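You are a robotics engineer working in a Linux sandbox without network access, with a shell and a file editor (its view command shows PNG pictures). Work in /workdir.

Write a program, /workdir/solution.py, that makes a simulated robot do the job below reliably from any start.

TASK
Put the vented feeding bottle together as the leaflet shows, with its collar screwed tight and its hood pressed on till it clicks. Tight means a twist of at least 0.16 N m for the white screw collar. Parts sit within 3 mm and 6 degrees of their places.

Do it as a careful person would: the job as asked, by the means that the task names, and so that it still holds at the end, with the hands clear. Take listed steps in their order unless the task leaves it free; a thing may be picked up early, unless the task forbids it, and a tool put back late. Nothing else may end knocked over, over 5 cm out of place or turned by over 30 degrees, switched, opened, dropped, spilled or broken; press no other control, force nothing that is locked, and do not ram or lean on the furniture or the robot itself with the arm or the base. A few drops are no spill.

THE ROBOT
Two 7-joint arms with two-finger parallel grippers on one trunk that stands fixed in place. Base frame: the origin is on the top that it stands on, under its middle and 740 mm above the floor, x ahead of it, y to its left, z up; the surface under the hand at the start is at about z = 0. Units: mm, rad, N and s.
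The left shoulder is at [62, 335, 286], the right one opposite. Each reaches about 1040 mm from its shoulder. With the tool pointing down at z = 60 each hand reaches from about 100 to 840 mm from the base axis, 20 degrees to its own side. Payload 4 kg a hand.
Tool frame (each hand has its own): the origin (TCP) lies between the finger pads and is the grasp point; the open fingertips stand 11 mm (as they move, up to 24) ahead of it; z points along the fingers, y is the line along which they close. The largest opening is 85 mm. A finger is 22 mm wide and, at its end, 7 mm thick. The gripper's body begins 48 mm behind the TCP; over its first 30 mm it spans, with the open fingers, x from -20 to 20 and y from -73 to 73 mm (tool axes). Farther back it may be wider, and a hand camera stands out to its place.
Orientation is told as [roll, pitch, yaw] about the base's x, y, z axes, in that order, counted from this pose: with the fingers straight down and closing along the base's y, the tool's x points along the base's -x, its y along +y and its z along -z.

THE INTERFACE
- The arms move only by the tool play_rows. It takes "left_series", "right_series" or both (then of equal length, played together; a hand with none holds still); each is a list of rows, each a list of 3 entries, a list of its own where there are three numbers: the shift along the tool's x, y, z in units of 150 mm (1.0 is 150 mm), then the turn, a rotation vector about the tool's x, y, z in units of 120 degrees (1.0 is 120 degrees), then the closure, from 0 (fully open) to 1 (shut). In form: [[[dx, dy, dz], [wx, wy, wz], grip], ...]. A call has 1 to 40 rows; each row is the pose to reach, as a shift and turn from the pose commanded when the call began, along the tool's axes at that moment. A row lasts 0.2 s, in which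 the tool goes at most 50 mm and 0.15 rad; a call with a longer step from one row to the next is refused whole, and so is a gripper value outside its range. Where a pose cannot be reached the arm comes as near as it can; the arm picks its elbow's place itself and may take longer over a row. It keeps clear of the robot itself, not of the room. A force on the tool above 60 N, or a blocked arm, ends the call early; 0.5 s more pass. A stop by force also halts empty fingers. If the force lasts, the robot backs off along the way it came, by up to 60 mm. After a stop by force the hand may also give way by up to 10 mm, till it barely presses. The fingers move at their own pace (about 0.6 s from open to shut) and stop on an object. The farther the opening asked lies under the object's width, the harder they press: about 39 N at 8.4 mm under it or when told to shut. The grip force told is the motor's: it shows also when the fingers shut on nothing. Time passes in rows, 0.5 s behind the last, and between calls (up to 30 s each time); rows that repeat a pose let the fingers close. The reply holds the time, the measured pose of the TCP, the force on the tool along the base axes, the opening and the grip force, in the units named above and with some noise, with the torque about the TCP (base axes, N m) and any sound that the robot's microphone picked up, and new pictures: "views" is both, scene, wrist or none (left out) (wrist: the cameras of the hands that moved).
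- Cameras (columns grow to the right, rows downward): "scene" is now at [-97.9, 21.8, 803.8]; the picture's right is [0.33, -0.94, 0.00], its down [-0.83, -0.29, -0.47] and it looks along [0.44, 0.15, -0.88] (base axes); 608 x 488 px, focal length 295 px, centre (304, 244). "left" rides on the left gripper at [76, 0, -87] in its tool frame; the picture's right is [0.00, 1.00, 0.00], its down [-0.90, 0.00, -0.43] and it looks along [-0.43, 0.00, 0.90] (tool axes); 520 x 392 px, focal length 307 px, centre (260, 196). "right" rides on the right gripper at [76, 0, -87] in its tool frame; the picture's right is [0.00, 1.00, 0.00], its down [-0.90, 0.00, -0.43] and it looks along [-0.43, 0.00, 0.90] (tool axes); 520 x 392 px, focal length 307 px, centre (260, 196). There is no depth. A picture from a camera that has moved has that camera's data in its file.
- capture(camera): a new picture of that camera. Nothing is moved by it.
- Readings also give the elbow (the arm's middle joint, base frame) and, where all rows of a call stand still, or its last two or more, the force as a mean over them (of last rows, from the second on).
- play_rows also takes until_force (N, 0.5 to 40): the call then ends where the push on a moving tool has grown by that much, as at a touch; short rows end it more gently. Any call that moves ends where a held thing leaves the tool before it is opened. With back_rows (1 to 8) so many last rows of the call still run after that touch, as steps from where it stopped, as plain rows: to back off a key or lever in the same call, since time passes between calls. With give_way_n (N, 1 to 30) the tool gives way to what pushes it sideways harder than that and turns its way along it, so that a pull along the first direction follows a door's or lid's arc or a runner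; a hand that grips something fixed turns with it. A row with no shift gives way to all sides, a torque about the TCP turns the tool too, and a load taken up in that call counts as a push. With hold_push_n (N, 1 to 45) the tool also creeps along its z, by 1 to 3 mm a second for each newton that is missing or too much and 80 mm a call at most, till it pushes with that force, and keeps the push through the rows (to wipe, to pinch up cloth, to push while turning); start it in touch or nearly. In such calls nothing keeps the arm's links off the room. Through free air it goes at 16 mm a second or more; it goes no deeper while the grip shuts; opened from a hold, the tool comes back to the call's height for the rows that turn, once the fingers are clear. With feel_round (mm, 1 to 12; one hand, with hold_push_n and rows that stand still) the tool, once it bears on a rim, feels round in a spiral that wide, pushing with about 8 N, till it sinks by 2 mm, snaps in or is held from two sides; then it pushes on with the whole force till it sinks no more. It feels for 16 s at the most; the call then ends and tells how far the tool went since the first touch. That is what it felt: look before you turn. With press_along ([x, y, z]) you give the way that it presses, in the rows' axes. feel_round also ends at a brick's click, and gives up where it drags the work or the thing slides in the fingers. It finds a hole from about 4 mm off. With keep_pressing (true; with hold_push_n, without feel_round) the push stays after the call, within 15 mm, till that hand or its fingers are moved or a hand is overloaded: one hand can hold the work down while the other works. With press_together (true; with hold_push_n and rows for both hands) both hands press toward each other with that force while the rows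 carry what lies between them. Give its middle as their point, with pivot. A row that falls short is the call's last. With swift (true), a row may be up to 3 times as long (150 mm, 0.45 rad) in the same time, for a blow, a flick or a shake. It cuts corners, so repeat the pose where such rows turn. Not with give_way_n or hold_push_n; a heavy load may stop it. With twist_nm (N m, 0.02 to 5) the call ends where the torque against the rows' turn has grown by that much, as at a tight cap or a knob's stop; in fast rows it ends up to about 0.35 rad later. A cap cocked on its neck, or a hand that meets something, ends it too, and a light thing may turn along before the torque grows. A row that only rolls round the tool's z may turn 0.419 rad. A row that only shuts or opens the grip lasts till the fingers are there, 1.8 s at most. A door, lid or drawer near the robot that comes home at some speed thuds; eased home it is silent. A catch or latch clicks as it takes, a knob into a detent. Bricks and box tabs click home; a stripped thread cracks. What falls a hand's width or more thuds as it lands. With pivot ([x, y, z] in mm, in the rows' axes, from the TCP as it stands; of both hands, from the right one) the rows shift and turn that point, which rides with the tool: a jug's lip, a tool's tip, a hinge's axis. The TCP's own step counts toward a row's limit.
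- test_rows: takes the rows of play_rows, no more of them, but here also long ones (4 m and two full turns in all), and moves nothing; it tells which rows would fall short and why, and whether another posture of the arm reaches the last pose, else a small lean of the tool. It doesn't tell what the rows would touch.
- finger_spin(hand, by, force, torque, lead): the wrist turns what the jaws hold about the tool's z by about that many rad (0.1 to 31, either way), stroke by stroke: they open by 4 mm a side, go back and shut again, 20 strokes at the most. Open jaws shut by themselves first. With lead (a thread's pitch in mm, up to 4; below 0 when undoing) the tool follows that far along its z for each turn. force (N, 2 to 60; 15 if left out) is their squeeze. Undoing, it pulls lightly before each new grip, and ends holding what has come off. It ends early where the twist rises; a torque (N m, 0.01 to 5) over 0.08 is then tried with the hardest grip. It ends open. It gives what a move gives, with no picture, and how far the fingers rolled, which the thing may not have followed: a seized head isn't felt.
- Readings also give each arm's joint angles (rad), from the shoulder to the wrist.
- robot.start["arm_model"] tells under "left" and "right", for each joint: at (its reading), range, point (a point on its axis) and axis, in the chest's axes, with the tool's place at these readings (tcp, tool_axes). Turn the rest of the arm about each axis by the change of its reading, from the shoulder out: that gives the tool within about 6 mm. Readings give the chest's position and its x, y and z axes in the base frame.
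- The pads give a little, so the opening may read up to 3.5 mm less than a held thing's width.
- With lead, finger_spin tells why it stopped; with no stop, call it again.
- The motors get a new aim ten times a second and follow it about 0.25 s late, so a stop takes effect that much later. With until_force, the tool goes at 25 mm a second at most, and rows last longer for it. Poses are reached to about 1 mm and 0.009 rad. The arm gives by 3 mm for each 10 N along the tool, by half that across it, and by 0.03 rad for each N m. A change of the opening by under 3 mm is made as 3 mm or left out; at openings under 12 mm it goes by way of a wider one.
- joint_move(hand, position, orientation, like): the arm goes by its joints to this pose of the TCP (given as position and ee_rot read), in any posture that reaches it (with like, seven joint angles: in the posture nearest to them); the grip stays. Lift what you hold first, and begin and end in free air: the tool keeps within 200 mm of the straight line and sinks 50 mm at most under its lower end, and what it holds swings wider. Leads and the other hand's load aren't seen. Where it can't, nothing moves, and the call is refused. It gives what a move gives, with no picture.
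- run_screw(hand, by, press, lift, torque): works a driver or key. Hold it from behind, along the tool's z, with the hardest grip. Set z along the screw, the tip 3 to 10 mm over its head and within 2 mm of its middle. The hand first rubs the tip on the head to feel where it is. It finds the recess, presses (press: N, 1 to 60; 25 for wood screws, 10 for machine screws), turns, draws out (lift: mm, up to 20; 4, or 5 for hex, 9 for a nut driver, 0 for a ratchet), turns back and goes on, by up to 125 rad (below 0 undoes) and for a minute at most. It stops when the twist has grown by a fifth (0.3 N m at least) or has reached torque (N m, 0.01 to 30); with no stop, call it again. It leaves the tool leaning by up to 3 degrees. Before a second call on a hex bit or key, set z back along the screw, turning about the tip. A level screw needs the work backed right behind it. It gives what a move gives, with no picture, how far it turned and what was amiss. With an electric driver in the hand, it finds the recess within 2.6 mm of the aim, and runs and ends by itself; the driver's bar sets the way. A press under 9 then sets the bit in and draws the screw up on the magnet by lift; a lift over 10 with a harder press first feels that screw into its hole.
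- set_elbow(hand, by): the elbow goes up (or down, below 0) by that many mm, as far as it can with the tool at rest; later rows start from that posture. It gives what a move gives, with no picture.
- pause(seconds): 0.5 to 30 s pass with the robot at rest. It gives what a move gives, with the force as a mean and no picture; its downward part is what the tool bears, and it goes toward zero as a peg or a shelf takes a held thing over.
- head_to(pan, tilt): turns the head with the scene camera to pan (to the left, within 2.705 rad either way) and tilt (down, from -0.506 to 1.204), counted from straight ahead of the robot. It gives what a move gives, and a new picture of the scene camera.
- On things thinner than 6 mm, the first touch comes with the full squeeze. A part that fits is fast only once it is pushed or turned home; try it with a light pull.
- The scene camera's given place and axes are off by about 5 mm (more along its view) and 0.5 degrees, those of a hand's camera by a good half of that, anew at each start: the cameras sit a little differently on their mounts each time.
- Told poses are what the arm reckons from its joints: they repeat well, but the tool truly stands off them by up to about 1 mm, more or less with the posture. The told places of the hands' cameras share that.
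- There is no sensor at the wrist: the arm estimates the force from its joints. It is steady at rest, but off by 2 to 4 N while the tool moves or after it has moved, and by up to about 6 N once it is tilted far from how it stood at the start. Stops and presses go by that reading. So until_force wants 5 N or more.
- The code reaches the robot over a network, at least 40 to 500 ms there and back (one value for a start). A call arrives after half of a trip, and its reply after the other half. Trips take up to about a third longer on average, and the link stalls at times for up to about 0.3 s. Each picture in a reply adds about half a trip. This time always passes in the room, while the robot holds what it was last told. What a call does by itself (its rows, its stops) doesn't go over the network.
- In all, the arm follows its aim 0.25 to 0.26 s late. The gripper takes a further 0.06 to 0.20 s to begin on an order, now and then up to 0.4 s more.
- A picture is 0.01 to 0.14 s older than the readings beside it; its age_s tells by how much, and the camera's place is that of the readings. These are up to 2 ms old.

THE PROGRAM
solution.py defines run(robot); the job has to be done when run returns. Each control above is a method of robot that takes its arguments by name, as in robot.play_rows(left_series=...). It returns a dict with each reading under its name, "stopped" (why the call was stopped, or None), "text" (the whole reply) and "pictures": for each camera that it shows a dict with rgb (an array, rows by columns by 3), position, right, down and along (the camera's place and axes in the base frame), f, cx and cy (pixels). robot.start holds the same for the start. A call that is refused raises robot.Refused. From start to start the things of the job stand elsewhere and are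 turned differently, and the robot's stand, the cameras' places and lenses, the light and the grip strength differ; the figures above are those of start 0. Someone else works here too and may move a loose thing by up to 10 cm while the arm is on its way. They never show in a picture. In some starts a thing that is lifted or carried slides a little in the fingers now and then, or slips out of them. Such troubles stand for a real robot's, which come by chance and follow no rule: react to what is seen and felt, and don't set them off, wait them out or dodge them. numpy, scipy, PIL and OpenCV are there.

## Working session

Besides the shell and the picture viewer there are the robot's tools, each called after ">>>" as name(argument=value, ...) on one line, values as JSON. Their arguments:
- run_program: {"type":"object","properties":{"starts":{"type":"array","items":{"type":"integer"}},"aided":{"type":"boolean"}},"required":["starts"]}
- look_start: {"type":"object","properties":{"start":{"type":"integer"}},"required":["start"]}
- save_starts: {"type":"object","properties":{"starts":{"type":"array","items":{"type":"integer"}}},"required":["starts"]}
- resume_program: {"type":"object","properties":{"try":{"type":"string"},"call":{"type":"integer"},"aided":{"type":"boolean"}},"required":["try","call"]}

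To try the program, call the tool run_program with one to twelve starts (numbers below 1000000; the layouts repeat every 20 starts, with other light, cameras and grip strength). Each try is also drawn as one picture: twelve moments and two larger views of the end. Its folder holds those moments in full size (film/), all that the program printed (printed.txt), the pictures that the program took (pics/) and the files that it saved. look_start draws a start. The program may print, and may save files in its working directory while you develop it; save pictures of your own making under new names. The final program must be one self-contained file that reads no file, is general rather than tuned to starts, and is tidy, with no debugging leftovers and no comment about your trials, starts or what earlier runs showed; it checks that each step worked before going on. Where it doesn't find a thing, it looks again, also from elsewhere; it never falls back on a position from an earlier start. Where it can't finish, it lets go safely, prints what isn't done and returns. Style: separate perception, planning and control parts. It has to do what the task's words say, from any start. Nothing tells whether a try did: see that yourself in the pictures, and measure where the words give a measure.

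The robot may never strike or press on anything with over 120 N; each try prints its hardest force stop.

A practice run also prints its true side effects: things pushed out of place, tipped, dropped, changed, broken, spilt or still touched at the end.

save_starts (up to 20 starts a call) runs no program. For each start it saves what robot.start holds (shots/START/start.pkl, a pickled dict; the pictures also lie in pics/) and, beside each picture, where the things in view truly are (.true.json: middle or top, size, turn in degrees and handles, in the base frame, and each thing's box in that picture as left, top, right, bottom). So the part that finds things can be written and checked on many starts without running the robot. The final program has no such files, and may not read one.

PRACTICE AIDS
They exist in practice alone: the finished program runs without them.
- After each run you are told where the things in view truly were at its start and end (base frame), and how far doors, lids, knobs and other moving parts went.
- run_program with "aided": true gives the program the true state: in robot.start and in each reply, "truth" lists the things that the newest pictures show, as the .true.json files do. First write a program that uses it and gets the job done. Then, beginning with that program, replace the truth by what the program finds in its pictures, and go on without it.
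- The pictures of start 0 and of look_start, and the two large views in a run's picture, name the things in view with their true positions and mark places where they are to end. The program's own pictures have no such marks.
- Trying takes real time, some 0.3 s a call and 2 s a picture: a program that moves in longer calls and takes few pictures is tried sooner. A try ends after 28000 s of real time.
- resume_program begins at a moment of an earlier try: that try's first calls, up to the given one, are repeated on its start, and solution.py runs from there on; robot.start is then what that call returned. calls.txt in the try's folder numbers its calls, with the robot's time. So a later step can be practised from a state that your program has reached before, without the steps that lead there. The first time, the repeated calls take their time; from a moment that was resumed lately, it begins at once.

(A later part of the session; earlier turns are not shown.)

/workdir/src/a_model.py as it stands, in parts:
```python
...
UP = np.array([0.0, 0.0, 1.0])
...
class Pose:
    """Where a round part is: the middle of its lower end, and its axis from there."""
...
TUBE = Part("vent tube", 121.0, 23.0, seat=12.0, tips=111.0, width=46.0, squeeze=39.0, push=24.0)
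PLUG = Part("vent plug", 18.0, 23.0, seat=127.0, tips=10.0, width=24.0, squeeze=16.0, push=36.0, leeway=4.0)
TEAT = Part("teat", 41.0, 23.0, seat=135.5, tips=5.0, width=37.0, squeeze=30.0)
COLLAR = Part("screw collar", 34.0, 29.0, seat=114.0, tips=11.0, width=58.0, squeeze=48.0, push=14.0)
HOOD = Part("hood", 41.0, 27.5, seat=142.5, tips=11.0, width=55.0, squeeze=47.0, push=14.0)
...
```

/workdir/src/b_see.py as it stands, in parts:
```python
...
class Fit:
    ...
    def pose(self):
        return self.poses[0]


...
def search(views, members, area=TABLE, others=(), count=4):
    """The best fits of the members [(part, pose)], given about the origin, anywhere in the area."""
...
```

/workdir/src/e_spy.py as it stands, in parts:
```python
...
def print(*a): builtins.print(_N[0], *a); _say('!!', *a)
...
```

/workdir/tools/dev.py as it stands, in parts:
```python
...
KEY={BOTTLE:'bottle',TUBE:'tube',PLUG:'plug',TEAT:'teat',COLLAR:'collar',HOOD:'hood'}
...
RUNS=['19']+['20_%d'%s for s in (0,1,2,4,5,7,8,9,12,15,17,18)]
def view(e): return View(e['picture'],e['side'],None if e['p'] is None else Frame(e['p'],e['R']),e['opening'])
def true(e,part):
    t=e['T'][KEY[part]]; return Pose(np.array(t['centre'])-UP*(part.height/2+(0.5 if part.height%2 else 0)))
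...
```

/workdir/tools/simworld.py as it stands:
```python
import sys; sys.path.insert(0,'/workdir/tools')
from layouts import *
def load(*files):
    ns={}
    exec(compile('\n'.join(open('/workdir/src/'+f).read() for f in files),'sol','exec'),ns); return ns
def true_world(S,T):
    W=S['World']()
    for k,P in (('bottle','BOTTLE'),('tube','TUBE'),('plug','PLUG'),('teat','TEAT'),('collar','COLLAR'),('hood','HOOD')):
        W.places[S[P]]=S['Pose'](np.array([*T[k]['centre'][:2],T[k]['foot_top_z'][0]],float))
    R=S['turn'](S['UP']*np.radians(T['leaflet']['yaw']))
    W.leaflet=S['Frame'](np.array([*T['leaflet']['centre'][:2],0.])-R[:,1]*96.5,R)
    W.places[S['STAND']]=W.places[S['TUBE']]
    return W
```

```bash
cd /workdir; cat src/d_control.py
```

```text
# ======================================================================================
# Control: the hands, and the steps of the job
# ======================================================================================

ROW_SHIFT, ROW_TURN, MOST_ROWS = 150.0, np.radians(120.0), 40
STILL = (np.zeros(3), np.zeros(3))
TOUCH = 6.0                 # N
TIGHT_TWIST = 0.5           # N m, well over the 0.16 asked for
ATTEMPTS = 7


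class Setback(Exception):
    """A step went wrong in a way that another attempt may mend."""


class Failure(Exception):
    """The job can't be finished."""


class Link:
    """The robot, its latest readings, and how many clicks it has heard."""

    def __init__(self, robot):
        self.robot = robot
        self.readings = dict(robot.start)
        self.clicks = 0

    def call(self, control, **arguments):
        try:
            reply = getattr(self.robot, control)(**arguments)
        except self.robot.Refused as refusal:
            raise Setback(f"the robot refused {control} ({refusal})") from refusal
        self.readings.update(reply)
        self.clicks += any(line.strip().startswith("heard") and ("snap" in line or "click" in line)
                           for line in reply["text"].splitlines())
        return reply


class Hand:
    def __init__(self, link, arm):
        self.link, self.arm, self.side = link, arm, arm.side
        self.asked = FULL_OPENING
        self.load = None
        self.way_out = []       # frames that lead it off the bottle's side
        self.is_parked = False

    def read(self, name):
        return np.array(self.link.readings[f"{self.side}_{name}"], float)

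    @property
    def frame(self):
        return Frame(self.read("position"), Rotation.from_euler("xyz", self.read("ee_rot")).as_matrix() @ TOOL_DOWN)

    @property
    def opening(self):
        return float(self.read("gripper_width"))

    def holds(self, part):
        """Whether the fingers have been stopped by something of the part's width."""
        if part is TEAT:
            return 1.2 < self.read("finger_force") and self.opening < part.width
        return abs(self.opening - part.width) < 4.5

    def play(self, rows, **options):
        closure = float(np.clip(1 - self.asked / FULL_OPENING, 0, 1))
        series = [[list(shift / ROW_SHIFT), list(swing / ROW_TURN), closure] for shift, swing in rows]
        self.is_parked = False
        stopped = self.link.call("play_rows", **{f"{self.side}_series": series}, **options)["stopped"]
        if self.load and "left the tool" in (stopped or ""):
            self.drop_load()
        return stopped

    def drop_load(self):
        part, self.load = self.load.part, None
        raise Setback(f"the {part.name} slipped out of the fingers")

    def move(self, goal, stride=30.0):
        """Goes straight to a goal in free air, easing in and out."""
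        start = self.frame
        shift = start.R.T @ (goal.p - start.p)
        swing = Rotation.from_matrix(start.R.T @ goal.R).as_rotvec()
        count = int(1.5 * max(np.linalg.norm(shift) / stride, np.linalg.norm(swing) / 0.13)) + 1
        if count >= MOST_ROWS:
            self.move(start.toward(goal, 0.5), stride)
            return self.move(goal, stride)
        shares = np.arange(1, count + 1) / count
        stopped = self.play([(share * shift, share * swing) for share in np.r_[shares ** 2 * (3 - 2 * shares), 1.0]])
        if stopped or self.frame.gap(goal)[0] > 15:
            raise Setback(f"the {self.side} hand didn't get where it was sent ({stopped or 'out of reach'})")

    def settle(self, goal):
        """Moves, and takes out the small error that is left."""
        self.move(goal)
        distance, angle = self.frame.gap(goal)
        if distance > 0.35 or angle > 0.005:
            self.move(goal)

    def feel(self, goal, force=TOUCH):
        """Goes slowly to the goal or till it meets that force, and tells whether it did."""
        start = self.frame
        shift = start.R.T @ (goal.p - start.p)
        count = min(int(np.linalg.norm(shift) / 2.5) + 1, MOST_ROWS)
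        return bool(self.play([(shift * k / count, np.zeros(3)) for k in range(1, count + 1)], until_force=force))

    def press(self, force):
        """Pushes straight down with that force; the arm gives by a mm for every 3 N."""
        return self.feel(self.frame.shifted(-UP * (8 + force / 2)), force)

    def grip(self, opening):
        if opening != self.asked or abs(opening - self.opening) > 2:
            self.asked = opening
            self.play([STILL] * 6)

    def take_hold(self, part):
        """Shuts the fingers, and tells whether they hold the part with a steady force."""
        self.grip(part.squeeze)
        force = self.read("finger_force")
        self.link.call("pause", seconds=0.5)
        return self.holds(part) and abs(self.read("finger_force") - force) < 2 + 0.12 * force

    def rise(self):
        here = self.frame
        if here.p[2] < TRAVEL_HEIGHT - 5:
            self.move(self.arm.aloft(here), stride=42.0)

    def swing_to(self, goal):
        """Goes by the joints, high over the table, in pieces short enough to foresee."""
        self.rise()
        self.is_parked = False
        first, last = self.read("joint angles"), self.arm.joints(goal)
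        count = int(np.max(np.abs(last - first) / [1.0, 1.0, 1.0, 1.2, 1.2, 1.2, 7.0])) + 1
        for k in range(1, count + 1):
            joints = first + (last - first) * k / count
            frame = goal if k == count else self.arm.frame(joints)
            frame = frame.at_height(max(frame.p[2], TRAVEL_HEIGHT))
            self.link.call("joint_move", hand=self.side, position=list(frame.p), like=list(joints),
                           orientation=list(Rotation.from_matrix(frame.R @ TOOL_DOWN).as_euler("xyz")))

    def travel(self, goal):
        """Goes to a goal in free air: straight where that is near, else from above."""
        distance, angle = self.frame.gap(goal)
        if distance > 110 or angle > 0.1:
            self.swing_to(self.arm.aloft(goal))
        if self.frame.gap(goal)[0] > 2:
            self.move(goal, stride=42.0)

    def park(self):
        if not self.is_parked:
            self.swing_to(self.arm.parked())
            self.is_parked = True

    def withdraw(self):
        """Takes the empty hand off whatever it is at, and opens it."""
        if self.opening < FULL_OPENING - 3:
            self.grip(FULL_OPENING if self.way_out else min(max(self.opening + 16, self.asked), FULL_OPENING))
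        while self.way_out:
            self.move(self.way_out.pop())
        if self.frame.p[2] < 205:
            self.move(self.frame.backed(np.clip(180 - self.frame.p[2], 65, FAR_HOVER)))
        self.grip(FULL_OPENING)

    def look(self):
        picture = self.link.call("capture", camera=self.side)["pictures"][self.side]
        return View(picture, self.side, self.frame, self.opening)


class Job:
    def __init__(self, robot):
        self.link = Link(robot)
        self.world = World()
        self.eyes = Eyes(self.world)
        self.planner = Planner(robot.start, self.world)
        self.hands = {side: Hand(self.link, self.planner.arms[side]) for side in SIDES}
        self.working = self.hands["left"]
        self.calibrated = set()
        self.shunned = []       # grasps at which the present step went wrong
        self.jammed = False
        self.clicks_before = 0

    def use(self, side):
        """Parks the other hand and returns this one."""
        self.hands[SIDES[side == "left"]].park()
        self.working = self.hands[side]
        return self.working

    def sides(self):
        return sorted(SIDES, key=lambda side: side != self.working.side)

    # ---- looking ----

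    def views_from(self, side, frames):
        for frame in frames:
            try:
                self.use(side).swing_to(frame)
            except Setback as setback:
                print(f"A look is left out: {setback}.")
            else:
                yield self.working.look()

    def survey(self):
        for hand in self.hands.values():
            hand.rise()
        views = []
        for further in (False, True):
            for side in self.sides():
                views += self.views_from(side, self.planner.lookouts(side, further))
            missing = self.eyes.survey(views)
            if not missing:
                return
        raise Failure("not found: " + ", ".join(missing))

    def find(self, thing):
        """Looks for a thing from where the hand is, then from round it, then all over the table."""
        views = [self.working.look()]
        if self.eyes.locate(thing, views, 130):
            return
        for side in self.sides():
            for view in self.views_from(side, self.planner.viewpoints(side, self.world.places[thing].foot)):
                views.append(view)
                if self.eyes.locate(thing, views, 200):
                    return
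        for side in self.sides():
            views += self.views_from(side, self.planner.lookouts(side))
        if not self.eyes.locate(thing, views, 1000):
            raise Failure(f"the {thing.name} is not to be found")

    def measure(self, hand, thing):
        if not self.eyes.measure(thing, hand.look()):
            raise Setback(f"the {thing.name} is not where it was")

    def close_in(self, hand, thing, grasp, holder=None):
        """Brings the open fingers round the top part of a thing, measuring it from ever nearer."""
        def goal():
            return grasp_frame(*self.world.members(thing)[0], grasp.frame.R)

        start = goal().backed(HOVER + 20 if holder else FAR_HOVER)
        hand.travel(start)
        hand.grip(FULL_OPENING)
        self.eyes.begin(thing, hand.side)
        self.measure(hand, thing)
        if hand.side not in self.calibrated:
            for frame in self.planner.swivels(hand.side, start, holder):
                hand.move(frame)
                self.measure(hand, thing)
            hand.move(start)
            self.calibrated.add(hand.side)
        hand.move(goal().backed(HOVER))
        self.measure(hand, thing)
        hand.asked = grasp.opening
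        hand.settle(goal().backed(35))
        if hand.feel(goal(), 7.0) and hand.frame.gap(goal())[0] > 2.5:
            raise Setback(f"the fingers touched something on their way to the {thing.name}")
        self.measure(hand, thing)
        distance = hand.frame.gap(goal())[0]
        if distance > 7:
            raise Setback(f"the {thing.name} has been moved")
        if distance > 1.2:
            hand.settle(goal())

    # ---- fitting a part ----

    def take(self, part):
        grasp = self.planner.pick(part, self.working.side, self.shunned)
        if grasp is None:
            raise Failure(f"no hand can take the {part.name}")
        hand = self.use(grasp.side)
        self.shunned.append(grasp)
        self.close_in(hand, part, grasp)
        hand.load = self.eyes.take_up(part, hand.look()) if hand.take_hold(part) else None
        if not hand.load:
            raise Setback(f"the fingers didn't get hold of the {part.name}")
        self.shunned.pop()
        del self.world.places[part]
        return hand

    def check_load(self, hand):
        """Looks how the load sits in the fingers now, and returns the view."""
        view = hand.look()
        if not self.eyes.follow(hand.load, view) and not hand.holds(hand.load.part):
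            hand.drop_load()
        return view

    def aim(self, hand):
        """Carries the load up to the bottle, looks at both, and returns the tool's axes for seating it."""
        load = hand.load
        hand.move(self.planner.carrying(load.part, load.pose, hand.frame), stride=25.0)
        for _ in range(3):
            down, expected = self.planner.setting(hand.side, load, hand.frame), self.world.places[BOTTLE]
            if down is None:
                raise Setback(f"the {hand.side} hand can't bring the {load.part.name} to the bottle")
            views, spot = [], beside(self.planner.carrying(load.part, load.pose, down))
            for height in (0, 90):
                hand.move(spot.shifted(UP * height), stride=25.0)
                views.append(self.check_load(hand))
                if self.eyes.locate(BOTTLE, views[-1:], 130, [(load.part, load.pose.carried_by(hand.frame))]):
                    break
            else:
                raise Setback("the bottle is not where it was")
            if len(views) == 1 and np.linalg.norm(self.world.places[BOTTLE].foot - expected.foot) < 15:
                return down.R
        raise Setback("the bottle doesn't stay in its place")

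    def lower(self, hand, axes):
        """Sets the load on the bottle and pushes it home. Tells whether it went down far enough."""
        load, part = hand.load, hand.load.part

        def goal():
            return seat_frame(load.pose, self.world.seat_of(part), axes)

        def height():
            return hand.frame.p[2] - goal().p[2]

        over = self.planner.carrying(part, load.pose, goal())
        gap = UP * min(over.p[2] - goal().p[2], 45.0 if part is TUBE else 30.0)
        hand.move(over, stride=25.0)
        hand.move(goal().shifted(gap))
        self.check_load(hand)
        hand.settle(goal().shifted(gap))
        touched = hand.feel(goal().shifted(-7 * UP))
        for force in (part.push / 2, part.push):
            if touched and force and (height() > 1.0 or part is PLUG and force < part.push):
                hand.press(force)
        return height() < part.leeway + TEAT_RIDE * (part is TEAT) and (touched or part is TEAT)

    def let_go(self, hand):
        part, hand.load = hand.load.part, None
        if part is TEAT:        # free of the pinch it slips over the boss, helped by its flange
            hand.grip(part.width + 1)
            hand.feel(hand.frame.shifted(-UP * (TEAT_RIDE + 8)))
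        hand.grip(part.width + 16)
        hand.move(hand.frame.shifted(UP * 65))
        hand.grip(FULL_OPENING)

    def is_seated(self, part):
        """Looks whether the part sits on the bottle as it should; if it is there but askew, notes its pose."""
        hand, seat, views = self.working, self.world.seat_of(part), []
        for rise in (0, 40):
            if rise:
                hand.move(beside(hand.frame.shifted(UP * rise)))
            views.append(hand.look())
            pose = self.eyes.inspect(part, views)
            if pose:
                off = pose.at(part.tips) - seat.at(part.tips)
                if np.hypot(*off[:2]) < 3.0 and abs(off[2]) < part.leeway + 1.0 and pose.tilt < np.radians(6):
                    return True
        if pose and part not in self.world.fitted:
            self.world.places[part] = pose
        return False

    def fit_part(self, part):
        hand = self.take(part)
        if not any(self.lower(hand, self.aim(hand)) for _ in range(3)):
            raise Setback(f"the {part.name} doesn't go on")
        self.let_go(hand)
        if not self.is_seated(part):
            raise Setback(f"the {part.name} doesn't sit right")
        self.world.fitted.append(part)

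    # ---- screwing and clicking ----

    def hold_bottle(self, holder):
        hand = self.use(holder.side)
        aloft, above, near, frame = self.planner.holder_path(holder)
        hand.swing_to(aloft)
        hand.grip(FULL_OPENING)
        hand.move(above, stride=42.0)
        hand.way_out = [above]
        if self.eyes.has_moved(hand.look()):
            raise Setback("the bottle has been moved")
        hand.settle(near)
        hand.way_out.append(near)
        if hand.feel(frame, 7.0) and hand.frame.gap(frame)[0] > 12:
            raise Setback("the fingers touched something on their way to the bottle")
        if not hand.take_hold(BOTTLE):
            raise Setback("the fingers didn't get hold of the bottle")

    def spin(self, hand, by):
        """Turns the collar, and tells whether the twist rose to what is asked."""
        reply = self.link.call("finger_spin", hand=hand.side, by=by, force=15.0, torque=TIGHT_TWIST,
                               lead=np.sign(by) * THREAD_PITCH)
        hand.asked = hand.opening
        return "rose to the torque" in reply["text"]

    def tighten(self):
        world, plan = self.world, self.planner.screwing()
        if plan is None:
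            raise Failure("the hands can't reach the bottle and its collar together")
        holder, turner = plan
        self.hold_bottle(holder)
        hand = self.working = self.hands[turner.side]
        self.close_in(hand, BOTTLE, turner, holder)
        if self.jammed:
            self.spin(hand, -7.0)
        if not any(self.spin(hand, 14.0) for _ in range(3)):
            raise Setback("the collar doesn't get tight")
        world.tight = True
        hand.withdraw()
        self.jammed = not self.is_seated(COLLAR)
        if self.jammed:
            world.tight = False
            raise Setback("the collar got tight before it was down")
        self.withdraw()

    def click_hood(self):
        hand = self.working
        top = self.world.seat_of(HOOD).at(HOOD.height)
        grasp = self.planner.pressing(hand.side, top, hand.frame)
        hand = self.use(grasp.side)
        hand.travel(grasp.frame.backed(45))
        self.eyes.begin(BOTTLE, hand.side)
        self.measure(hand, BOTTLE)
        frame = grasp.frame.shifted(self.world.seat_of(HOOD).at(HOOD.height) - top)
        hand.asked = grasp.opening
        hand.settle(frame.shifted(UP * 20))
        hand.grip(grasp.opening)
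        hand.feel(frame.shifted(-4 * UP))
        if self.link.clicks == self.clicks_before:
            hand.press(40.0)
        if self.link.clicks == self.clicks_before:
            hand.play([STILL] * 15, hold_push_n=45.0, press_along=list(hand.frame.R.T @ -UP))
        hand.move(frame.shifted(UP * 45))
        hand.grip(FULL_OPENING)
        if self.link.clicks == self.clicks_before or not self.is_seated(HOOD):
            raise Setback("the hood hasn't clicked home")
        self.world.clicked = True

    # ---- the whole job ----

    def put_back(self, hand):
        """Sets the load down where it was taken from."""
        load = hand.load
        lifted = self.planner.carrying(load.part, load.pose, hand.frame)
        down = seat_frame(load.pose, load.origin, hand.frame.R)
        hand.move(lifted, stride=25.0)
        hand.move(self.planner.carrying(load.part, load.pose, down), stride=25.0)
        hand.settle(down.shifted(UP * (STAND.height + 10 if load.part is TUBE else 15)))
        hand.feel(down.shifted(-5 * UP))
        hand.load = None
        self.world.places[load.part] = load.origin

    def withdraw(self):
        """Frees both hands and takes them off the things: the one on top first."""
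        if self.working.load:
            self.put_back(self.working)
        self.working.withdraw()
        for hand in self.hands.values():
            if hand.way_out and hand is not self.working:
                self.use(hand.side).withdraw()

    def recover(self, part):
        """After a setback: frees the hands, and finds out where things are now."""
        world = self.world
        try:
            self.withdraw()
        except Setback:
            self.withdraw()
        if part not in world.fitted:
            if part not in world.places:
                world.places[part] = Pose(self.working.frame.at_height(TRAY_FLOOR).p)
            if not world.on_bottle(part) or world.places[part].foot[2] == TRAY_FLOOR:
                self.find(part)
        self.find(BOTTLE)

    def persist(self, part, step, *arguments):
        """Does a step that has to do with the part, again and again if need be."""
        self.shunned = []
        for _ in range(ATTEMPTS):
            try:
                return step(*arguments)
            except Setback as setback:
                print(f"Another attempt is needed: {setback}.")
                self.recover(part)
        raise Failure(f"{ATTEMPTS} attempts at the {part.name} went wrong")

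    def assemble(self):
        self.survey()
        for part in ORDER:
            self.clicks_before = self.link.clicks
            self.persist(part, self.fit_part, part)
            if part is COLLAR:
                self.persist(part, self.tighten)
        self.persist(HOOD, self.click_hood)

    def finish(self):
        """Lets go of everything and takes the hands clear."""
        for _ in range(2):
            try:
                self.withdraw()
                return self.working.rise()
            except Setback as setback:
                print(f"While the hands were taken clear, {setback}.")


def run(robot):
    job = Job(robot)
    try:
        job.assemble()
    except (Failure, Setback) as trouble:
        print(f"Stopped, because {trouble}. Not done: {'; '.join(job.world.left_to_do())}.")
    else:
        print("The bottle is put together: the collar is tight and the hood has clicked.")
    job.finish()
```

```bash
cd /workdir; cat src/e_spy.py; cat tools/dev.py; ls tmp runs tools
```

```text
# ---------------------------------------------------------------- development spy
import pickle, builtins, traceback, sys, time
np.set_printoptions(precision=1, suppress=True, linewidth=190)
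_trace = open('trace.txt', 'w', buffering=1)
_KEY = {"bottle": "bottle", "vent tube": "tube", "vent plug": "plug", "teat": "teat", "screw collar": "collar", "hood": "hood"}
_T, _LOG, _J, _N = {}, [], [], [0]
def _say(*a): builtins.print('%3d' % _N[0], *a, file=_trace)
def print(*a): builtins.print(_N[0], *a); _say('!!', *a)
def _true(part):
    t = _T.get(_KEY[part.name])
    return None if t is None else np.array(t["centre"]) - UP * (0.5 if part.height % 2 else 0)
def _err(part, pose):
    t = _true(part)
    return '' if t is None or not pose else 'err %s tilt %.1f/%s' % (pose.at(part.height / 2) - t, np.degrees(pose.tilt), _T[_KEY[part.name]]['tilt'])
def _wrap(cls, name, after):
    f = getattr(cls, name)
    def g(self, *a, **k):
        r = f(self, *a, **k); after(self, r, *a, **k); return r
    setattr(cls, name, g)
def _called(link, reply, control, **k):
    _N[0] += 1
    link.now = {t["name"].split()[-1]: t for t in reply.get("truth", [])}; _T.update(link.now)
    for l in reply["text"].splitlines():
        if 'heard' in l or control == 'finger_spin' and ('rolled' in l or 'strokes' in l or 'stopped' in l) or 'reach' in l: _say('   ', control, l[:150])
_wrap(Link, 'call', _called)
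def _looked(hand, view):
    import copy
    _LOG.append(dict(tag=[f.name for f in traceback.extract_stack()[-5:-2]], n=_N[0], part=None, picture=view.picture, side=view.side, opening=view.opening,
                     now=hand.link.now, T=dict(_T), p=view.frame.p, R=view.frame.R, mount=_J[0].eyes.cameras[view.side].mount.copy(), fitted=len(_J[0].world.fitted)))
_wrap(Hand, 'look', _looked)
_fit, _last = fit, []
def fit(*a, **k):
    r = _fit(*a, **k); _last[:] = [r]; return r
def _sc(): return '%.2f/%.1f' % (_last[0].score, _last[0].sights) if _last else ''
_wrap(Eyes, 'survey', lambda e, r, v: _say('survey', r, *[p.name[-4:] + _err(p, q)[3:].split('tilt')[0] for p, q in e.world.places.items() if p is not STAND]))
_wrap(Eyes, 'outstanding', lambda e, r, thing, fits: (_last.__setitem__(slice(None), [r] if r else []), None if r and len(fits) > 1 and r.weight > 1.5 * max([f.weight for f in fits if np.linalg.norm(f.pose.foot - r.pose.foot) > 30] + [0]) else _say('  rivals', thing.name, [(f.pose.foot[:2].round().tolist(), round(float(f.weight), 2)) for f in fits])))
_wrap(Eyes, 'locate', lambda e, r, thing, *a: _say('locate', thing.name, r, _sc(), _err(*e.world.members(thing)[0])))
_wrap(Eyes, 'measure', lambda e, r, thing, v: _say('measure', v.side[0], thing.name, r, _sc(), _err(*e.world.members(thing)[0]), e.cameras[v.side].mount[:3]))
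_wrap(Eyes, 'has_moved', lambda e, r, v: _say('has_moved', r, _sc()))
_wrap(Eyes, 'take_up', lambda e, r, part, v: _say('take_up', part.name, _sc(), v.opening, _J[0].working.read('finger_force'), r and r.pose.at(part.tips), r and r.bias))
_fh = []
_wrap(Eyes, 'fit_held', lambda e, r, part, v, pose, tilting=False: _fh.append(r and np.r_[r.at(part.tips) - pose.at(part.tips), np.degrees(r.axis - pose.axis)[0]]))
_wrap(Eyes, 'follow', lambda e, r, load, v: _say('follow', load.part.name, r, _sc(), *_fh[-2:], _err(load.part, load.pose.carried_by(v.frame)), v.opening, _J[0].working.read('finger_force')))
_wrap(Eyes, 'inspect', lambda e, r, part, v: _say('inspect', part.name, _sc(), r and r.at(part.tips) - e.world.seat_of(part).at(part.tips), _err(part, r)))
def _felt(hand, r, goal, force=TOUCH):
    w = _J[0].world
    _say('  feel', force, r, 'z %.1f' % hand.frame.p[2], 'seat %s' % (hand.load.pose.carried_by(hand.frame).foot - w.seat_of(hand.load.part).foot) if hand.load else 'goal %s' % (hand.frame.p - goal.p))
_wrap(Hand, 'feel', _felt)
_wrap(Job, '__init__', lambda j, r, robot: _J.append(j))
_run = run
def run(robot):
    try:
        _run(robot)
    finally:
        _say('end t', _J[0].link.readings['t'])
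        pickle.dump(_LOG, open("log.pkl", "wb"))
import sys,time; sys.path.insert(0,'/workdir/tools')
import simworld, logv
from logv import load,sheet
from layouts import layout,start
S=simworld.load('a_model.py','b_see.py','c_plan.py'); globals().update({k:v for k,v in S.items() if not k.startswith('__')})
np.set_printoptions(precision=2,suppress=True,linewidth=170)
KEY={BOTTLE:'bottle',TUBE:'tube',PLUG:'plug',TEAT:'teat',COLLAR:'collar',HOOD:'hood'}
BY={p.name:p for p in KEY}
RUNS=['19']+['20_%d'%s for s in (0,1,2,4,5,7,8,9,12,15,17,18)]
def view(e): return View(e['picture'],e['side'],None if e['p'] is None else Frame(e['p'],e['R']),e['opening'])
def true(e,part):
    t=e['T'][KEY[part]]; return Pose(np.array(t['centre'])-UP*(part.height/2+(0.5 if part.height%2 else 0)))
def overlay(v,pts,sc=4,pad=14,size=None,gain=None):
    px=v.project(pts); c=(px.min(0)+px.max(0))/2; h=(px.max(0)-px.min(0)).max()/2+pad
    if size: sc=size/(2*h)
    M=np.array([[-sc,0,sc*(c[0]+h)],[0,-sc,sc*(c[1]+h)]]); n=size or int(2*h*sc)
    im=cv2.warpAffine(v.rgb,M,(n,n),flags=cv2.INTER_CUBIC); im=np.clip(im*(gain or 200/np.percentile(im,98)),0,255).astype(np.uint8)
    for p in px@M[:,:2].T+M[:,2]: cv2.circle(im,tuple(np.round(p*8).astype(int)),7,(255,0,0),-1,cv2.LINE_AA,3)
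    return im
runs:
002_start1
003_start0
004_start0
005_start7
006_start0
007_start0
008_start0
009_start0
010_start0
011_start0
012_start0
013_start16
014_start0
015_start0
016_start0
017_start0
018_start3
019_start3
020_start0
020_start1
020_start12
020_start15
020_start17
020_start18
020_start2
020_start4
020_start5
020_start7
020_start8
020_start9
021_start0
021_start4
022_start4
023_start4
024_start4
025_start10
025_start11
025_start13
025_start14
025_start15
025_start19
025_start5
025_start6
026_start19

tmp:
a.png
b.png
b1.py
b2.py
c1.py
c2.py
c3.py
c4.py
c5.py
c6.py
e1.py
e10.py
e11.py
e12.py
e13.py
e14.py
e2.py
e3.py
e4.py
e5.py
e6.py
e7.py
e8.py
e9.py
h1.py
k.py
m0.png
m1.png
m12.png
m16.png
m2.png
m4.png
m8.png
maps.png
mounts.pkl
o1.py
ov.py
p1.py
p2.py
q.py
s1.py

tools:
build.sh
crop.py
dev.py
layouts.py
lib0.py
logv.py
mk.sh
mont.py
ns.py
nv.py
pp.sh
simworld.py
survey.py
```

```bash
cd /workdir; cat tools/logv.py tools/ns.py tools/simworld.py tools/layouts.py; cat tmp/s1.py; cat runs/025_start19/trace.txt | head -120
```

```text
import sys,pickle,glob,numpy as np,cv2
def load(n):
    n=str(n)
    if '_' in n: a,b=n.split('_'); pat=f'/workdir/runs/{int(a):03d}_start{b}/log.pkl'
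    else: pat=f'/workdir/runs/{int(n):03d}_*/log.pkl'
    return pickle.load(open(glob.glob(pat)[0],'rb'))
def sheet(items,out='/workdir/tmp/a.png',cols=4,sc=1.0,box=None,flip=True):
    ims=[]
    for label,im in items:
        im=np.ascontiguousarray(im[::-1,::-1,::-1]) if im.shape[1]==520 and flip else np.ascontiguousarray(im[:,:,::-1])
        if box: im=im[box[1]:box[3],box[0]:box[2]]
        im=cv2.resize(im,None,fx=sc,fy=sc,interpolation=cv2.INTER_CUBIC if sc>1 else cv2.INTER_AREA); cv2.putText(im,label,(4,16),0,0.5,(0,255,255),1); ims.append(im)
    h=max(i.shape[0] for i in ims); w=max(i.shape[1] for i in ims); M=np.zeros((h*((len(ims)+cols-1)//cols),w*cols,3),np.uint8)
    for k,i in enumerate(ims): M[k//cols*h:k//cols*h+i.shape[0],k%cols*w:k%cols*w+i.shape[1]]=i
    cv2.imwrite(out,M)
if __name__=='__main__':
    L=load(sys.argv[1]); a,b=int(sys.argv[2]),int(sys.argv[3])
    box=tuple(map(int,sys.argv[6].split(','))) if len(sys.argv)>6 else None
    sheet([(f"{i} {e['tag']} {e['part'] or ''}",e['picture']['rgb']) for i,e in enumerate(L) if a<=i<b],'/workdir/tmp/a.png',int(sys.argv[4]),float(sys.argv[5]),box)
import sys; sys.path.insert(0,'/workdir/tools')
from logv import *
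# ns.py cols scale RUN:n,n RUN:n ...
it=[]
for a in sys.argv[3:]:
    r,ns=a.split(':'); L=load(r)
    for n in ns.split(','):
        e=L[int(n[1:])] if n[0]=='i' else min(L,key=lambda e:abs(e['n']-int(n))); im=e['picture']['rgb'].astype(float); im=np.clip(im*min(2.5,225/np.percentile(im,99)),0,255).astype(np.uint8)
        it.append((f"{r} {e['n']} {e['tag'][-1]}",im))
sheet(it,cols=int(sys.argv[1]),sc=float(sys.argv[2]))
import sys; sys.path.insert(0,'/workdir/tools')
from layouts import *
def load(*files):
    ns={}
    exec(compile('\n'.join(open('/workdir/src/'+f).read() for f in files),'sol','exec'),ns); return ns
def true_world(S,T):
    W=S['World']()
    for k,P in (('bottle','BOTTLE'),('tube','TUBE'),('plug','PLUG'),('teat','TEAT'),('collar','COLLAR'),('hood','HOOD')):
        W.places[S[P]]=S['Pose'](np.array([*T[k]['centre'][:2],T[k]['foot_top_z'][0]],float))
    R=S['turn'](S['UP']*np.radians(T['leaflet']['yaw']))
    W.leaflet=S['Frame'](np.array([*T['leaflet']['centre'][:2],0.])-R[:,1]*96.5,R)
    W.places[S['STAND']]=W.places[S['TUBE']]
    return W
import json,pickle,numpy as np
NAMES={'wide-neck feeding bottle':'bottle','blue vent tube':'tube','green vent plug':'plug','yellow latex teat':'teat','white screw collar':'collar','blue teat hood':'hood','feeding bottle leaflet':'leaflet','teat parts tray':'ttray','vent parts tray':'vtray'}
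def layout(s):
    T={}
    for c in ('scene','left','right'):
        for t in json.load(open(f'/workdir/shots/{s}/pics/000_{c}.true.json'))['things']: T.setdefault(NAMES.get(t['name'],t['name']),t)
    return T
def start(s): return pickle.load(open(f'/workdir/shots/{s}/start.pkl','rb'))
if __name__=='__main__':
    import cv2
    M=np.full((4*450,5*400,3),255,np.uint8)
    for s in range(20):
        T=layout(s); d=start(s)
        print(s,' '.join('%s(%d,%d)'%(k,*t['centre'][:2]) for k,t in T.items() if 'tray' not in k),'yaw',T['leaflet']['yaw'],'L',np.round(d['left_position']),'R',np.round(d['right_position']),d['chest position'])
        ox,oy=(s%5)*400+200,(s//5)*450+400
        P=lambda x,y:(int(ox-y*0.4),int(oy-x*0.4))
        for k,t in T.items():
            c=t['centre']
            if k in('leaflet','ttray','vtray'):
                a=np.radians(t['yaw']); u=np.array([np.cos(a),np.sin(a)]); v=np.array([-u[1],u[0]])
                pts=[P(*(np.array(c[:2])+i*u*t['size'][0]/2+j*v*t['size'][1]/2)) for i,j in((1,1),(1,-1),(-1,-1),(-1,1))]
                cv2.polylines(M,[np.array(pts)],True,(0,0,0),1)
            else:
                col=dict(bottle=(100,100,100),tube=(255,0,0),plug=(0,200,0),teat=(0,200,255),collar=(200,200,200),hood=(255,150,100))[k]
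                cv2.circle(M,P(*c[:2]),int(t['size'][0]*0.2),col,-1)
        for y in(330,-330): cv2.circle(M,P(60,y),20,(0,0,255),1)
        cv2.circle(M,P(0,0),20,(0,0,0),1)
        for h in('left','right'): cv2.drawMarker(M,P(*d[h+'_position'][:2]),(0,0,255))
        cv2.putText(M,str(s),(ox-190,oy-370),0,0.8,(0,0,0),2)
    cv2.imwrite('/workdir/tmp/maps.png',M)
import sys,pickle; sys.path.insert(0,'tools')
from dev import *
def job(r):
    L=load(r); E=[e for e in L if e['tag']=='survey']; V=[view(e) for e in E[:6]]; e=E[-1]; out=r.ljust(6); t0=time.time(); P={}
    def rep(part,F):
        d=np.linalg.norm(F[0].pose.foot-true(e,part).foot) if F else -1
        rest=[f for f in F if np.linalg.norm(f.pose.foot-true(e,part).foot)>20]
        return ' |%s %3.0f %.2f/%.1f (%.2f)'%(KEY[part][:4],d,F[0].weight,F[0].sights,rest[0].weight if rest else 0)
    for part in (TUBE,PLUG,TEAT,HOOD,COLLAR):
        F=search(V,[(part,Pose(4*UP))]); P[part]=F[0].pose; out+=rep(part,F)
    t1=time.time()
    sc,lf=find_leaflet(V,np.mean([p.foot for p in P.values()],axis=0)); T=simworld.true_world(S,e['T'] if 0 else layout(int(r.split('_')[1]) if '_' in r else 3)).leaflet
    out+=' |leaf %s %.1f %.2f'%(np.round((lf.p-T.p)@T.R)[:2],np.degrees(lf.gap(T)[1]),sc); t2=time.time()
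    for v in V: v.board=board_of(lf)
    F=search(V,[(BOTTLE,Pose(0*UP))],others=list(P.items()),count=8); out+=rep(BOTTLE,F)
    return out+' %.0f %.0f %.0f'%(t1-t0,t2-t1,time.time()-t2)
from multiprocessing import Pool
for o in Pool(2).imap(job,RUNS): print(o,flush=True)
 21 survey [] llar [ 4.9 -2.4  0. ]  teat [1.1 1.2 0. ]  hood [ 24.3 549.2   0. ]  plug [0.4 1.9 0. ]  tube [0.2 1.5 0. ]  ttle [ 0.8 -0.1  0. ] 
 24 measure r vent tube True 1.03/1.0 err [-5.3  1.7  0. ] tilt 0.0/0 [ 0.  -0.   0.1]
 26 measure r vent tube True 0.93/1.0 err [-0.6 -2.1 -0. ] tilt 0.0/0 [3.  4.3 0.4]
 28 measure r vent tube True 0.96/0.9 err [-1.1 -1.9 -0. ] tilt 0.0/0 [2.9 4.  0.2]
 31 measure r vent tube True 0.92/1.0 err [-0.8 -1.5 -0. ] tilt 0.0/0 [ 2.2  4.6 -1.2]
 34   feel 7.0 False z 136.4 goal [-1.1  0.  -0.8]
 35 measure r vent tube True 0.89/1.0 err [-0.9 -1.7 -0.1] tilt 0.0/0 [ 2.   4.9 -2.1]
 40 take_up vent tube 0.86/0.9 45.1 24.9 [-2.9 -0.1 23.2] [-0.1  0.   0.4]
 43 follow vent tube True 0.99/0.9 [ 0.2  0.4 -0.7  0.1] [ 0.3  0.4 -0.8 -0. ] err [-0.1 -1.  -0.1] tilt 0.1/0 45.1 24.8
 43 locate bottle True 0.85/1.0 err [-0.9 -1.7  0. ] tilt 0.0/0
 46 follow vent tube True 0.97/0.9 [-0.  -0.4 -0.4 -0.9] [-0.2 -0.4 -0.3  0. ] err [-0.5 -1.8  0.7] tilt 0.1/0 45.1 25.0
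 48   feel 6.0 True z 145.9 seat [1.  0.9 0.5]
 52 inspect vent tube 1.08/1.0 [ 0.5  0.1 -1.1] err [-0.4 -1.5 -1.1] tilt 0.1/0
 56 measure r vent plug True 0.84/1.0 err [-0.9 -1.9  0. ] tilt 0.0/0 [ 2.   4.9 -2. ]
 58 measure r vent plug True 0.85/1.0 err [-0.7 -1.7  0. ] tilt 0.0/0 [ 2.   5.  -1.8]
 61   feel 7.0 False z 37.6 goal [ 0.2 -0.4 -0.3]
 62 measure r vent plug True 0.79/0.8 err [-0.7 -1.6  0. ] tilt 0.0/0 [ 2.1  5.2 -1.8]
 65 take_up vent plug 0.68/0.7 24.1 24.9 [ 0.2  0.5 24. ] [-0.2  0.   0.3]
 68 follow vent plug True 0.73/0.7 [ 0.   0.3  0.1 -0.7] [-0.3  0.3  0.6  0. ] err [-0.6 -1.7  0.4] tilt 0.3/0 24.1 25.0
 68 locate bottle True 0.96/0.7 err [-1.9 -1.7  0. ] tilt 0.0/0
 71 follow vent plug True 0.73/0.7 [-0.   0.1  0.1 -0.3] [-0.2  0.   0.3  0. ] err [-0.6 -1.3  0.4] tilt 0.3/0 24.1 25.0
 74   feel 6.0 True z 161.3 seat [0.2 0.5 0.3]
 75   feel 18.0 True z 161.3 seat [0.7 0.9 0.3]
 79 inspect vent plug 0.94/1.0 [-0.8  0.  -2.1] err [-1.7 -2.6 -2.1] tilt 0.1/0
 83 measure r teat True 0.82/1.0 err [-0.1 -2.   0. ] tilt 0.0/0 [ 2.1  5.2 -1.7]
 85 measure r teat True 0.87/1.0 err [ 0.  -1.6  0.1] tilt 0.0/0 [ 2.   5.3 -1.6]
 88   feel 7.0 False z 32.0 goal [-0.4  0.7  0.2]
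 89 measure r teat True 0.86/1.0 err [ 0.1 -1.5  0.1] tilt 0.0/0 [ 1.9  5.3 -1.5]
 92 take_up teat 0.74/0.8 31.5 3.9 [-0.8 -0.3 23.3] [ 0.7 -0.  -0.9]
 95 follow teat True 0.75/0.8 [ 0.3 -0.3 -0.8  2.5] [ 0.  -0.2  0.4  0. ] err [ 0.6 -2.1 -0.4] tilt 0.2/0 31.1 3.1
 95 locate bottle True 0.90/0.7 err [-0.  -2.7  0. ] tilt 0.0/0
 98 follow teat True 0.76/0.8 [ 0.4  0.2 -1.   2.4] [ 0.3  0.2 -0.5  0. ] err [-0.3 -1.5  0.1] tilt 0.2/0 31.1 3.5
101   feel 6.0 True z 170.4 seat [ 0.1 -0.1  6.6]
103   feel 6.0 True z 164.0 goal [ 0.3  0.7 10.5]
107 inspect teat 0.88/1.0 [-0.2  0.5  2.7] err [-0.2 -2.4  0.2] tilt 0.6/1
111 measure r screw collar True 0.70/1.0 err [-0.6 -1.   0. ] tilt 0.0/0 [ 1.9  5.3 -1.5]
113 measure r screw collar True 0.67/1.0 err [-1.2 -1.   0.1] tilt 0.0/0 [ 2.   5.2 -1.4]
116   feel 7.0 True z 52.3 goal [ 0.5  0.7 17.2]
116 !! Another attempt is needed: the fingers touched something on their way to the screw collar.
119 locate screw collar True 0.70/1.0 err [-0.8 -2.3  0.1] tilt 0.0/0
120   rivals bottle []
120 locate bottle False  err [-0.  -2.7 -2.5] tilt 0.0/1
123 locate bottle True 0.85/0.6 err [-1.3 -1.1 -2.5] tilt 0.0/1
126 measure r screw collar True 0.70/1.0 err [-0.8 -1.8  0.2] tilt 0.0/0 [ 2.   5.2 -1.4]
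128 measure r screw collar True 0.69/1.0 err [-0.9 -1.8  0.4] tilt 0.0/0 [ 2.   5.2 -1.4]
131   feel 7.0 False z 34.5 goal [-0.9  0.8 -0.9]
132 measure r screw collar True 0.56/1.0 err [-1.3 -1.9  0.2] tilt 0.0/0 [ 2.   5.  -1.5]
137 take_up screw collar 0.54/1.0 57.7 35.9 [-0.1  0.5 20.5] [-0.3  0.   0.8]
140 follow screw collar True 0.50/1.0 [ 0.1  0.2 -0.6 -0.7] [ 0.   0.2 -0.6  0. ] err [-1.4 -0.7 -0.8] tilt 0.1/0 57.7 35.1
140 locate bottle True 0.81/0.7 err [-1.8 -1.5 -2.5] tilt 0.0/1
143 follow screw collar True 0.49/1.0 [-0.3 -0.2 -0.3 -0.5] [-0.4 -0.2 -0.3  0. ] err [-0.8 -0.7 -0.2] tilt 0.1/0 57.7 34.9
145   feel 6.0 True z 151.3 seat [-0.7  0.1 -0.2]
149 inspect screw collar 0.52/0.9 [-1.3 -0.5 -0.2] err [-2.1 -2.  -0.2] tilt 1.0/0
153 has_moved False 0.48/0.5
156   feel 7.0 False z 60.1 goal [-0.7  0.4  0.1]
163 measure l bottle True 0.50/0.7 err [ 2.4 -0.9  0. ] tilt 0.0/0 [ 0.  -0.2  1.2]
165 measure l bottle True 0.53/0.7 err [-0.2 -0.9  0. ] tilt 0.0/0 [1.5 1.3 2.3]
167 measure l bottle True 0.55/0.7 err [-0.8 -0.8  0. ] tilt 0.0/0 [1.3 1.7 3.2]
170 measure l bottle True 0.53/0.7 err [-0.5 -1.1  0. ] tilt 0.0/0 [1.2 1.9 3.7]
173   feel 7.0 False z 151.2 goal [-0.1  0.4  0.2]
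174 measure l bottle True 0.40/0.6 err [-0.4 -0.8  0. ] tilt 0.0/0 [1.4 2.1 3. ]
175     finger_spin fingers rolled: 12.654
175     finger_spin strokes: 6
175     finger_spin stopped: the twist at the wrist rose to the torque asked for
178 inspect screw collar 0.55/0.8 [-0.6  0.6  0.6] err [ 0.1 -0.2  0.6] tilt 1.0/0
189 measure r hood False 0.08/1.0 err [ 24.3 549.2   0. ] tilt 0.0/0 [ 2.   5.  -1.5]
189 !! Another attempt is needed: the hood is not where it was.
191   rivals hood [([330.0, 247.0], 0.13), ([244.0, 242.0], 0.12), ([239.0, 353.0], 0.11), ([327.0, 354.0], 0.11)]
191 locate hood False  err [ 24.3 549.2   0. ] tilt 0.0/0
194 locate hood True 0.39/0.6 err [234.2 460.4   0. ] tilt 0.0/0
195 locate bottle True 0.47/0.7 err [-0.4 -0.5  0. ] tilt 0.0/0
195 !! Stopped, because no hand can take the hood. Not done: the hood is not fitted; the hood has not clicked.
195 end t 475.9
```

```bash
cd /workdir; export OMP_NUM_THREADS=1 OPENBLAS_NUM_THREADS=1; python3 tools/ns.py 3 0.8 25_19:i0,i1,i2,i3,i4,i5,113,119,194
```

```text
(no output)
```

View /workdir/tmp/a.png

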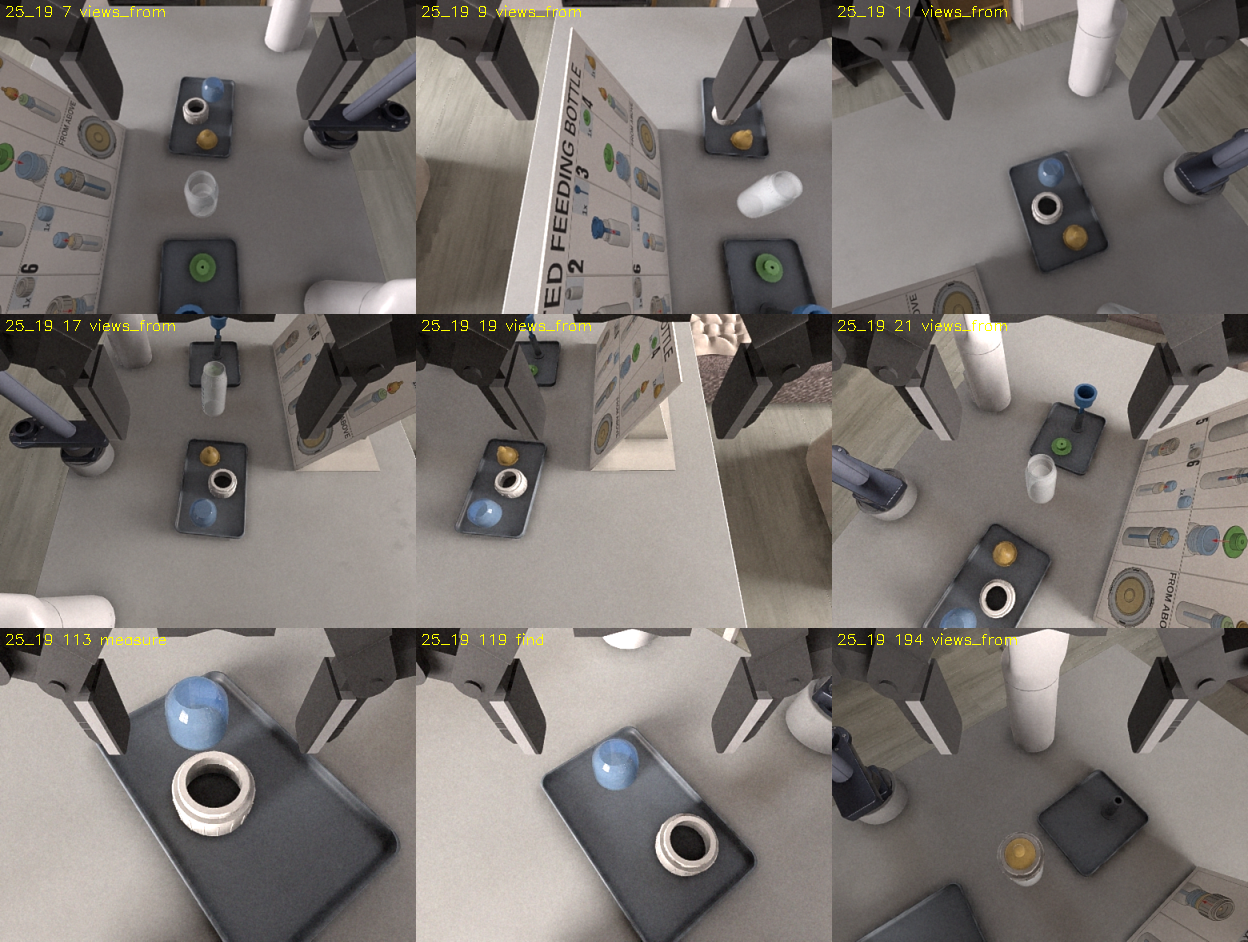

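```bash
cd /workdir; export OMP_NUM_THREADS=1 OPENBLAS_NUM_THREADS=1; cat > tmp/s2.py <<'E'
import sys,pickle; sys.path.insert(0,'tools')
from dev import *
R=RUNS+['21_0','21_4']+['25_%d'%s for s in (5,6,10,11,13,14,15,19)]
def job(r):
    L=load(r); E=L[:6]; V=[view(e) for e in E]; e=E[-1]; out=r.ljust(6); t0=time.time(); P={}
    def rep(part,F):
        d=np.linalg.norm(F[0].pose.foot-true(e,part).foot) if F else -1
        rest=[f for f in F if np.linalg.norm(f.pose.foot-true(e,part).foot)>20]
        return ' |%s %3.0f %.2f/%.1f (%s)'%(KEY[part][:4],d,F[0].score,F[0].sights,'%.2f/%.1f'%(rest[0].score,rest[0].sights) if rest else '        ')
    for part in (PLUG,TEAT,TUBE,COLLAR,HOOD):
        F=search(V,[(part,Pose(4*UP))],others=list(P.items())); P[part]=F[0].pose; out+=rep(part,F)
    return out+' %.0f'%(time.time()-t0)
from multiprocessing import Pool
for o in Pool(2).imap(job,R): print(o,flush=True)
E
python3 tmp/s2.py
```

```text
19     |plug   2 0.59/5.2 (0.24/1.2) |teat   0 0.67/5.4 (0.24/6.0) |tube   1 0.60/3.9 (0.19/6.0) |coll   2 0.61/4.1 (0.31/3.5) |hood   2 0.78/3.4 (0.60/3.0) 8
20_0   |plug   2 0.50/4.0 (0.28/1.0) |teat   4 0.72/6.0 (0.32/5.3) |tube   3 0.57/2.1 (0.18/5.0) |coll   4 0.66/5.3 (0.30/5.8) |hood   4 0.71/5.2 (0.72/3.4) 7
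20_1   |plug   1 0.61/4.3 (0.27/2.0) |teat   2 0.65/6.0 (0.30/6.0) |tube   4 0.62/4.0 (0.17/5.1) |coll   1 0.62/6.0 (0.31/5.2) |hood   2 0.67/5.2 (0.58/4.3) 7
20_2   |plug   1 0.55/5.4 (0.20/4.0) |teat   4 0.61/4.7 (0.29/4.0) |tube   3 0.63/3.7 (0.15/3.8) |coll   3 0.58/4.0 (0.29/3.9) |hood   3 0.53/3.8 (0.47/3.3) 8
20_4   |plug   2 0.64/4.0 (0.12/5.0) |teat   3 0.62/6.0 (0.28/5.5) |tube   1 0.64/1.9 (0.19/5.1) |coll   3 0.60/5.5 (0.31/5.1) |hood  75 0.68/3.1 (0.68/3.1) 8
20_5   |plug   3 0.64/3.8 (0.16/4.0) |teat   3 0.71/6.0 (0.27/6.0) |tube   5 0.70/1.6 (0.17/5.2) |coll   3 0.61/5.8 (0.34/4.7) |hood   3 0.77/4.7 (0.64/4.0) 8
20_7   |plug   4 0.51/5.4 (0.29/1.0) |teat   2 0.55/4.0 (0.50/0.6) |tube   1 0.50/5.4 (0.15/2.4) |coll   6 0.49/4.6 (0.27/3.8) |hood   7 0.51/3.7 (0.41/3.0) 8
20_8   |plug   5 0.61/4.0 (0.15/5.0) |teat   4 0.70/6.0 (0.30/4.9) |tube   6 0.66/4.1 (0.13/5.4) |coll   3 0.61/4.8 (0.30/4.3) |hood   4 0.73/4.3 (0.69/3.5) 8
20_9   |plug   3 0.49/4.0 (0.19/4.4) |teat   0 0.67/6.0 (0.28/5.0) |tube   3 0.55/3.2 (0.23/5.0) |coll   2 0.62/5.1 (0.29/4.6) |hood  77 0.69/3.4 (0.69/3.4) 8
20_12  |plug   5 0.54/4.0 (0.16/4.3) |teat   3 0.49/6.0 (0.37/5.1) |tube   4 0.58/4.4 (0.15/5.7) |coll   4 0.52/5.1 (0.19/3.8) |hood   4 0.46/3.8 (0.43/3.7) 9
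20_15  |plug   4 0.72/5.0 (0.40/1.0) |teat   5 0.77/5.0 (0.32/3.6) |tube   4 0.63/4.7 (0.13/3.0) |coll   5 0.64/3.7 (0.32/1.3) |hood   4 0.75/1.3 (0.61/2.8) 7
20_17  |plug   2 0.55/5.0 (0.31/1.4) |teat   2 0.61/4.7 (0.48/0.6) |tube   4 0.55/4.8 (0.19/4.0) |coll   1 0.50/2.8 (0.21/4.8) |hood   7 0.69/1.1 (0.44/2.5) 8
20_18  |plug   1 0.63/4.2 (0.21/2.0) |teat   3 0.71/4.0 (0.23/1.0) |tube   1 0.59/4.8 (0.22/1.1) |coll   3 0.57/4.3 (0.31/4.2) |hood   4 0.82/3.2 (0.62/3.2) 8
21_0   |plug   2 0.49/4.0 (0.28/1.0) |teat   4 0.70/6.0 (0.31/5.3) |tube   3 0.57/2.1 (0.18/5.0) |coll   4 0.66/5.3 (0.30/5.7) |hood   4 0.70/5.2 (0.72/3.5) 7
21_4   |plug   2 0.65/4.0 (0.13/5.0) |teat   3 0.64/6.0 (0.30/5.5) |tube   0 0.64/1.9 (0.19/5.1) |coll   3 0.60/5.5 (0.31/5.1) |hood   4 0.65/5.1 (0.69/2.7) 9
25_5   |plug   3 0.64/3.8 (0.16/4.0) |teat   3 0.71/6.0 (0.27/6.0) |tube   5 0.70/1.6 (0.17/5.2) |coll   3 0.61/5.8 (0.34/4.7) |hood   3 0.77/4.7 (0.64/4.0) 8
25_6   |plug   3 0.54/4.0 (0.18/4.0) |teat   3 0.72/6.0 (0.30/5.3) |tube   3 0.56/2.9 (0.29/5.0) |coll   3 0.64/5.4 (0.32/4.7) |hood   3 0.74/4.7 (0.73/3.4) 8
25_10  |plug   4 0.67/4.4 (0.19/2.0) |teat   4 0.69/5.3 (0.26/4.0) |tube   4 0.69/3.5 (0.16/4.2) |coll   3 0.66/4.0 (0.35/4.0) |hood   2 0.72/3.9 (0.63/2.8) 9
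25_11  |plug   4 0.77/4.0 (0.14/5.0) |teat   4 0.77/5.9 (0.30/4.7) |tube   3 0.67/4.7 (0.19/4.0) |coll   4 0.65/4.7 (0.38/4.0) |hood   3 0.78/4.0 (0.65/2.9) 7
25_13  |plug   1 0.74/4.9 (0.18/3.9) |teat   1 0.74/5.3 (0.28/4.1) |tube   1 0.76/4.0 (0.11/5.0) |coll   1 0.63/4.0 (0.32/4.0) |hood   1 0.69/4.0 (0.64/2.6) 8
25_14  |plug   2 0.71/4.1 (0.13/4.0) |teat   3 0.76/6.0 (0.32/4.8) |tube   1 0.69/4.9 (0.22/4.9) |coll   3 0.63/4.7 (0.35/4.0) |hood   3 0.75/4.0 (0.67/3.5) 7
25_15  |plug   4 0.72/5.0 (0.38/1.0) |teat   5 0.78/5.0 (0.32/3.6) |tube   4 0.62/4.7 (0.12/5.0) |coll   5 0.64/3.6 (0.22/4.7) |hood   4 0.75/1.2 (0.61/2.9) 7
25_19  |plug   2 0.41/4.5 (0.14/3.2) |teat   2 0.54/6.0 (0.35/5.0) |tube   2 0.43/2.1 (0.19/4.0) |coll   5 0.55/5.0 (0.30/4.5) |hood   6 0.49/4.5 (0.41/2.5) 7
```

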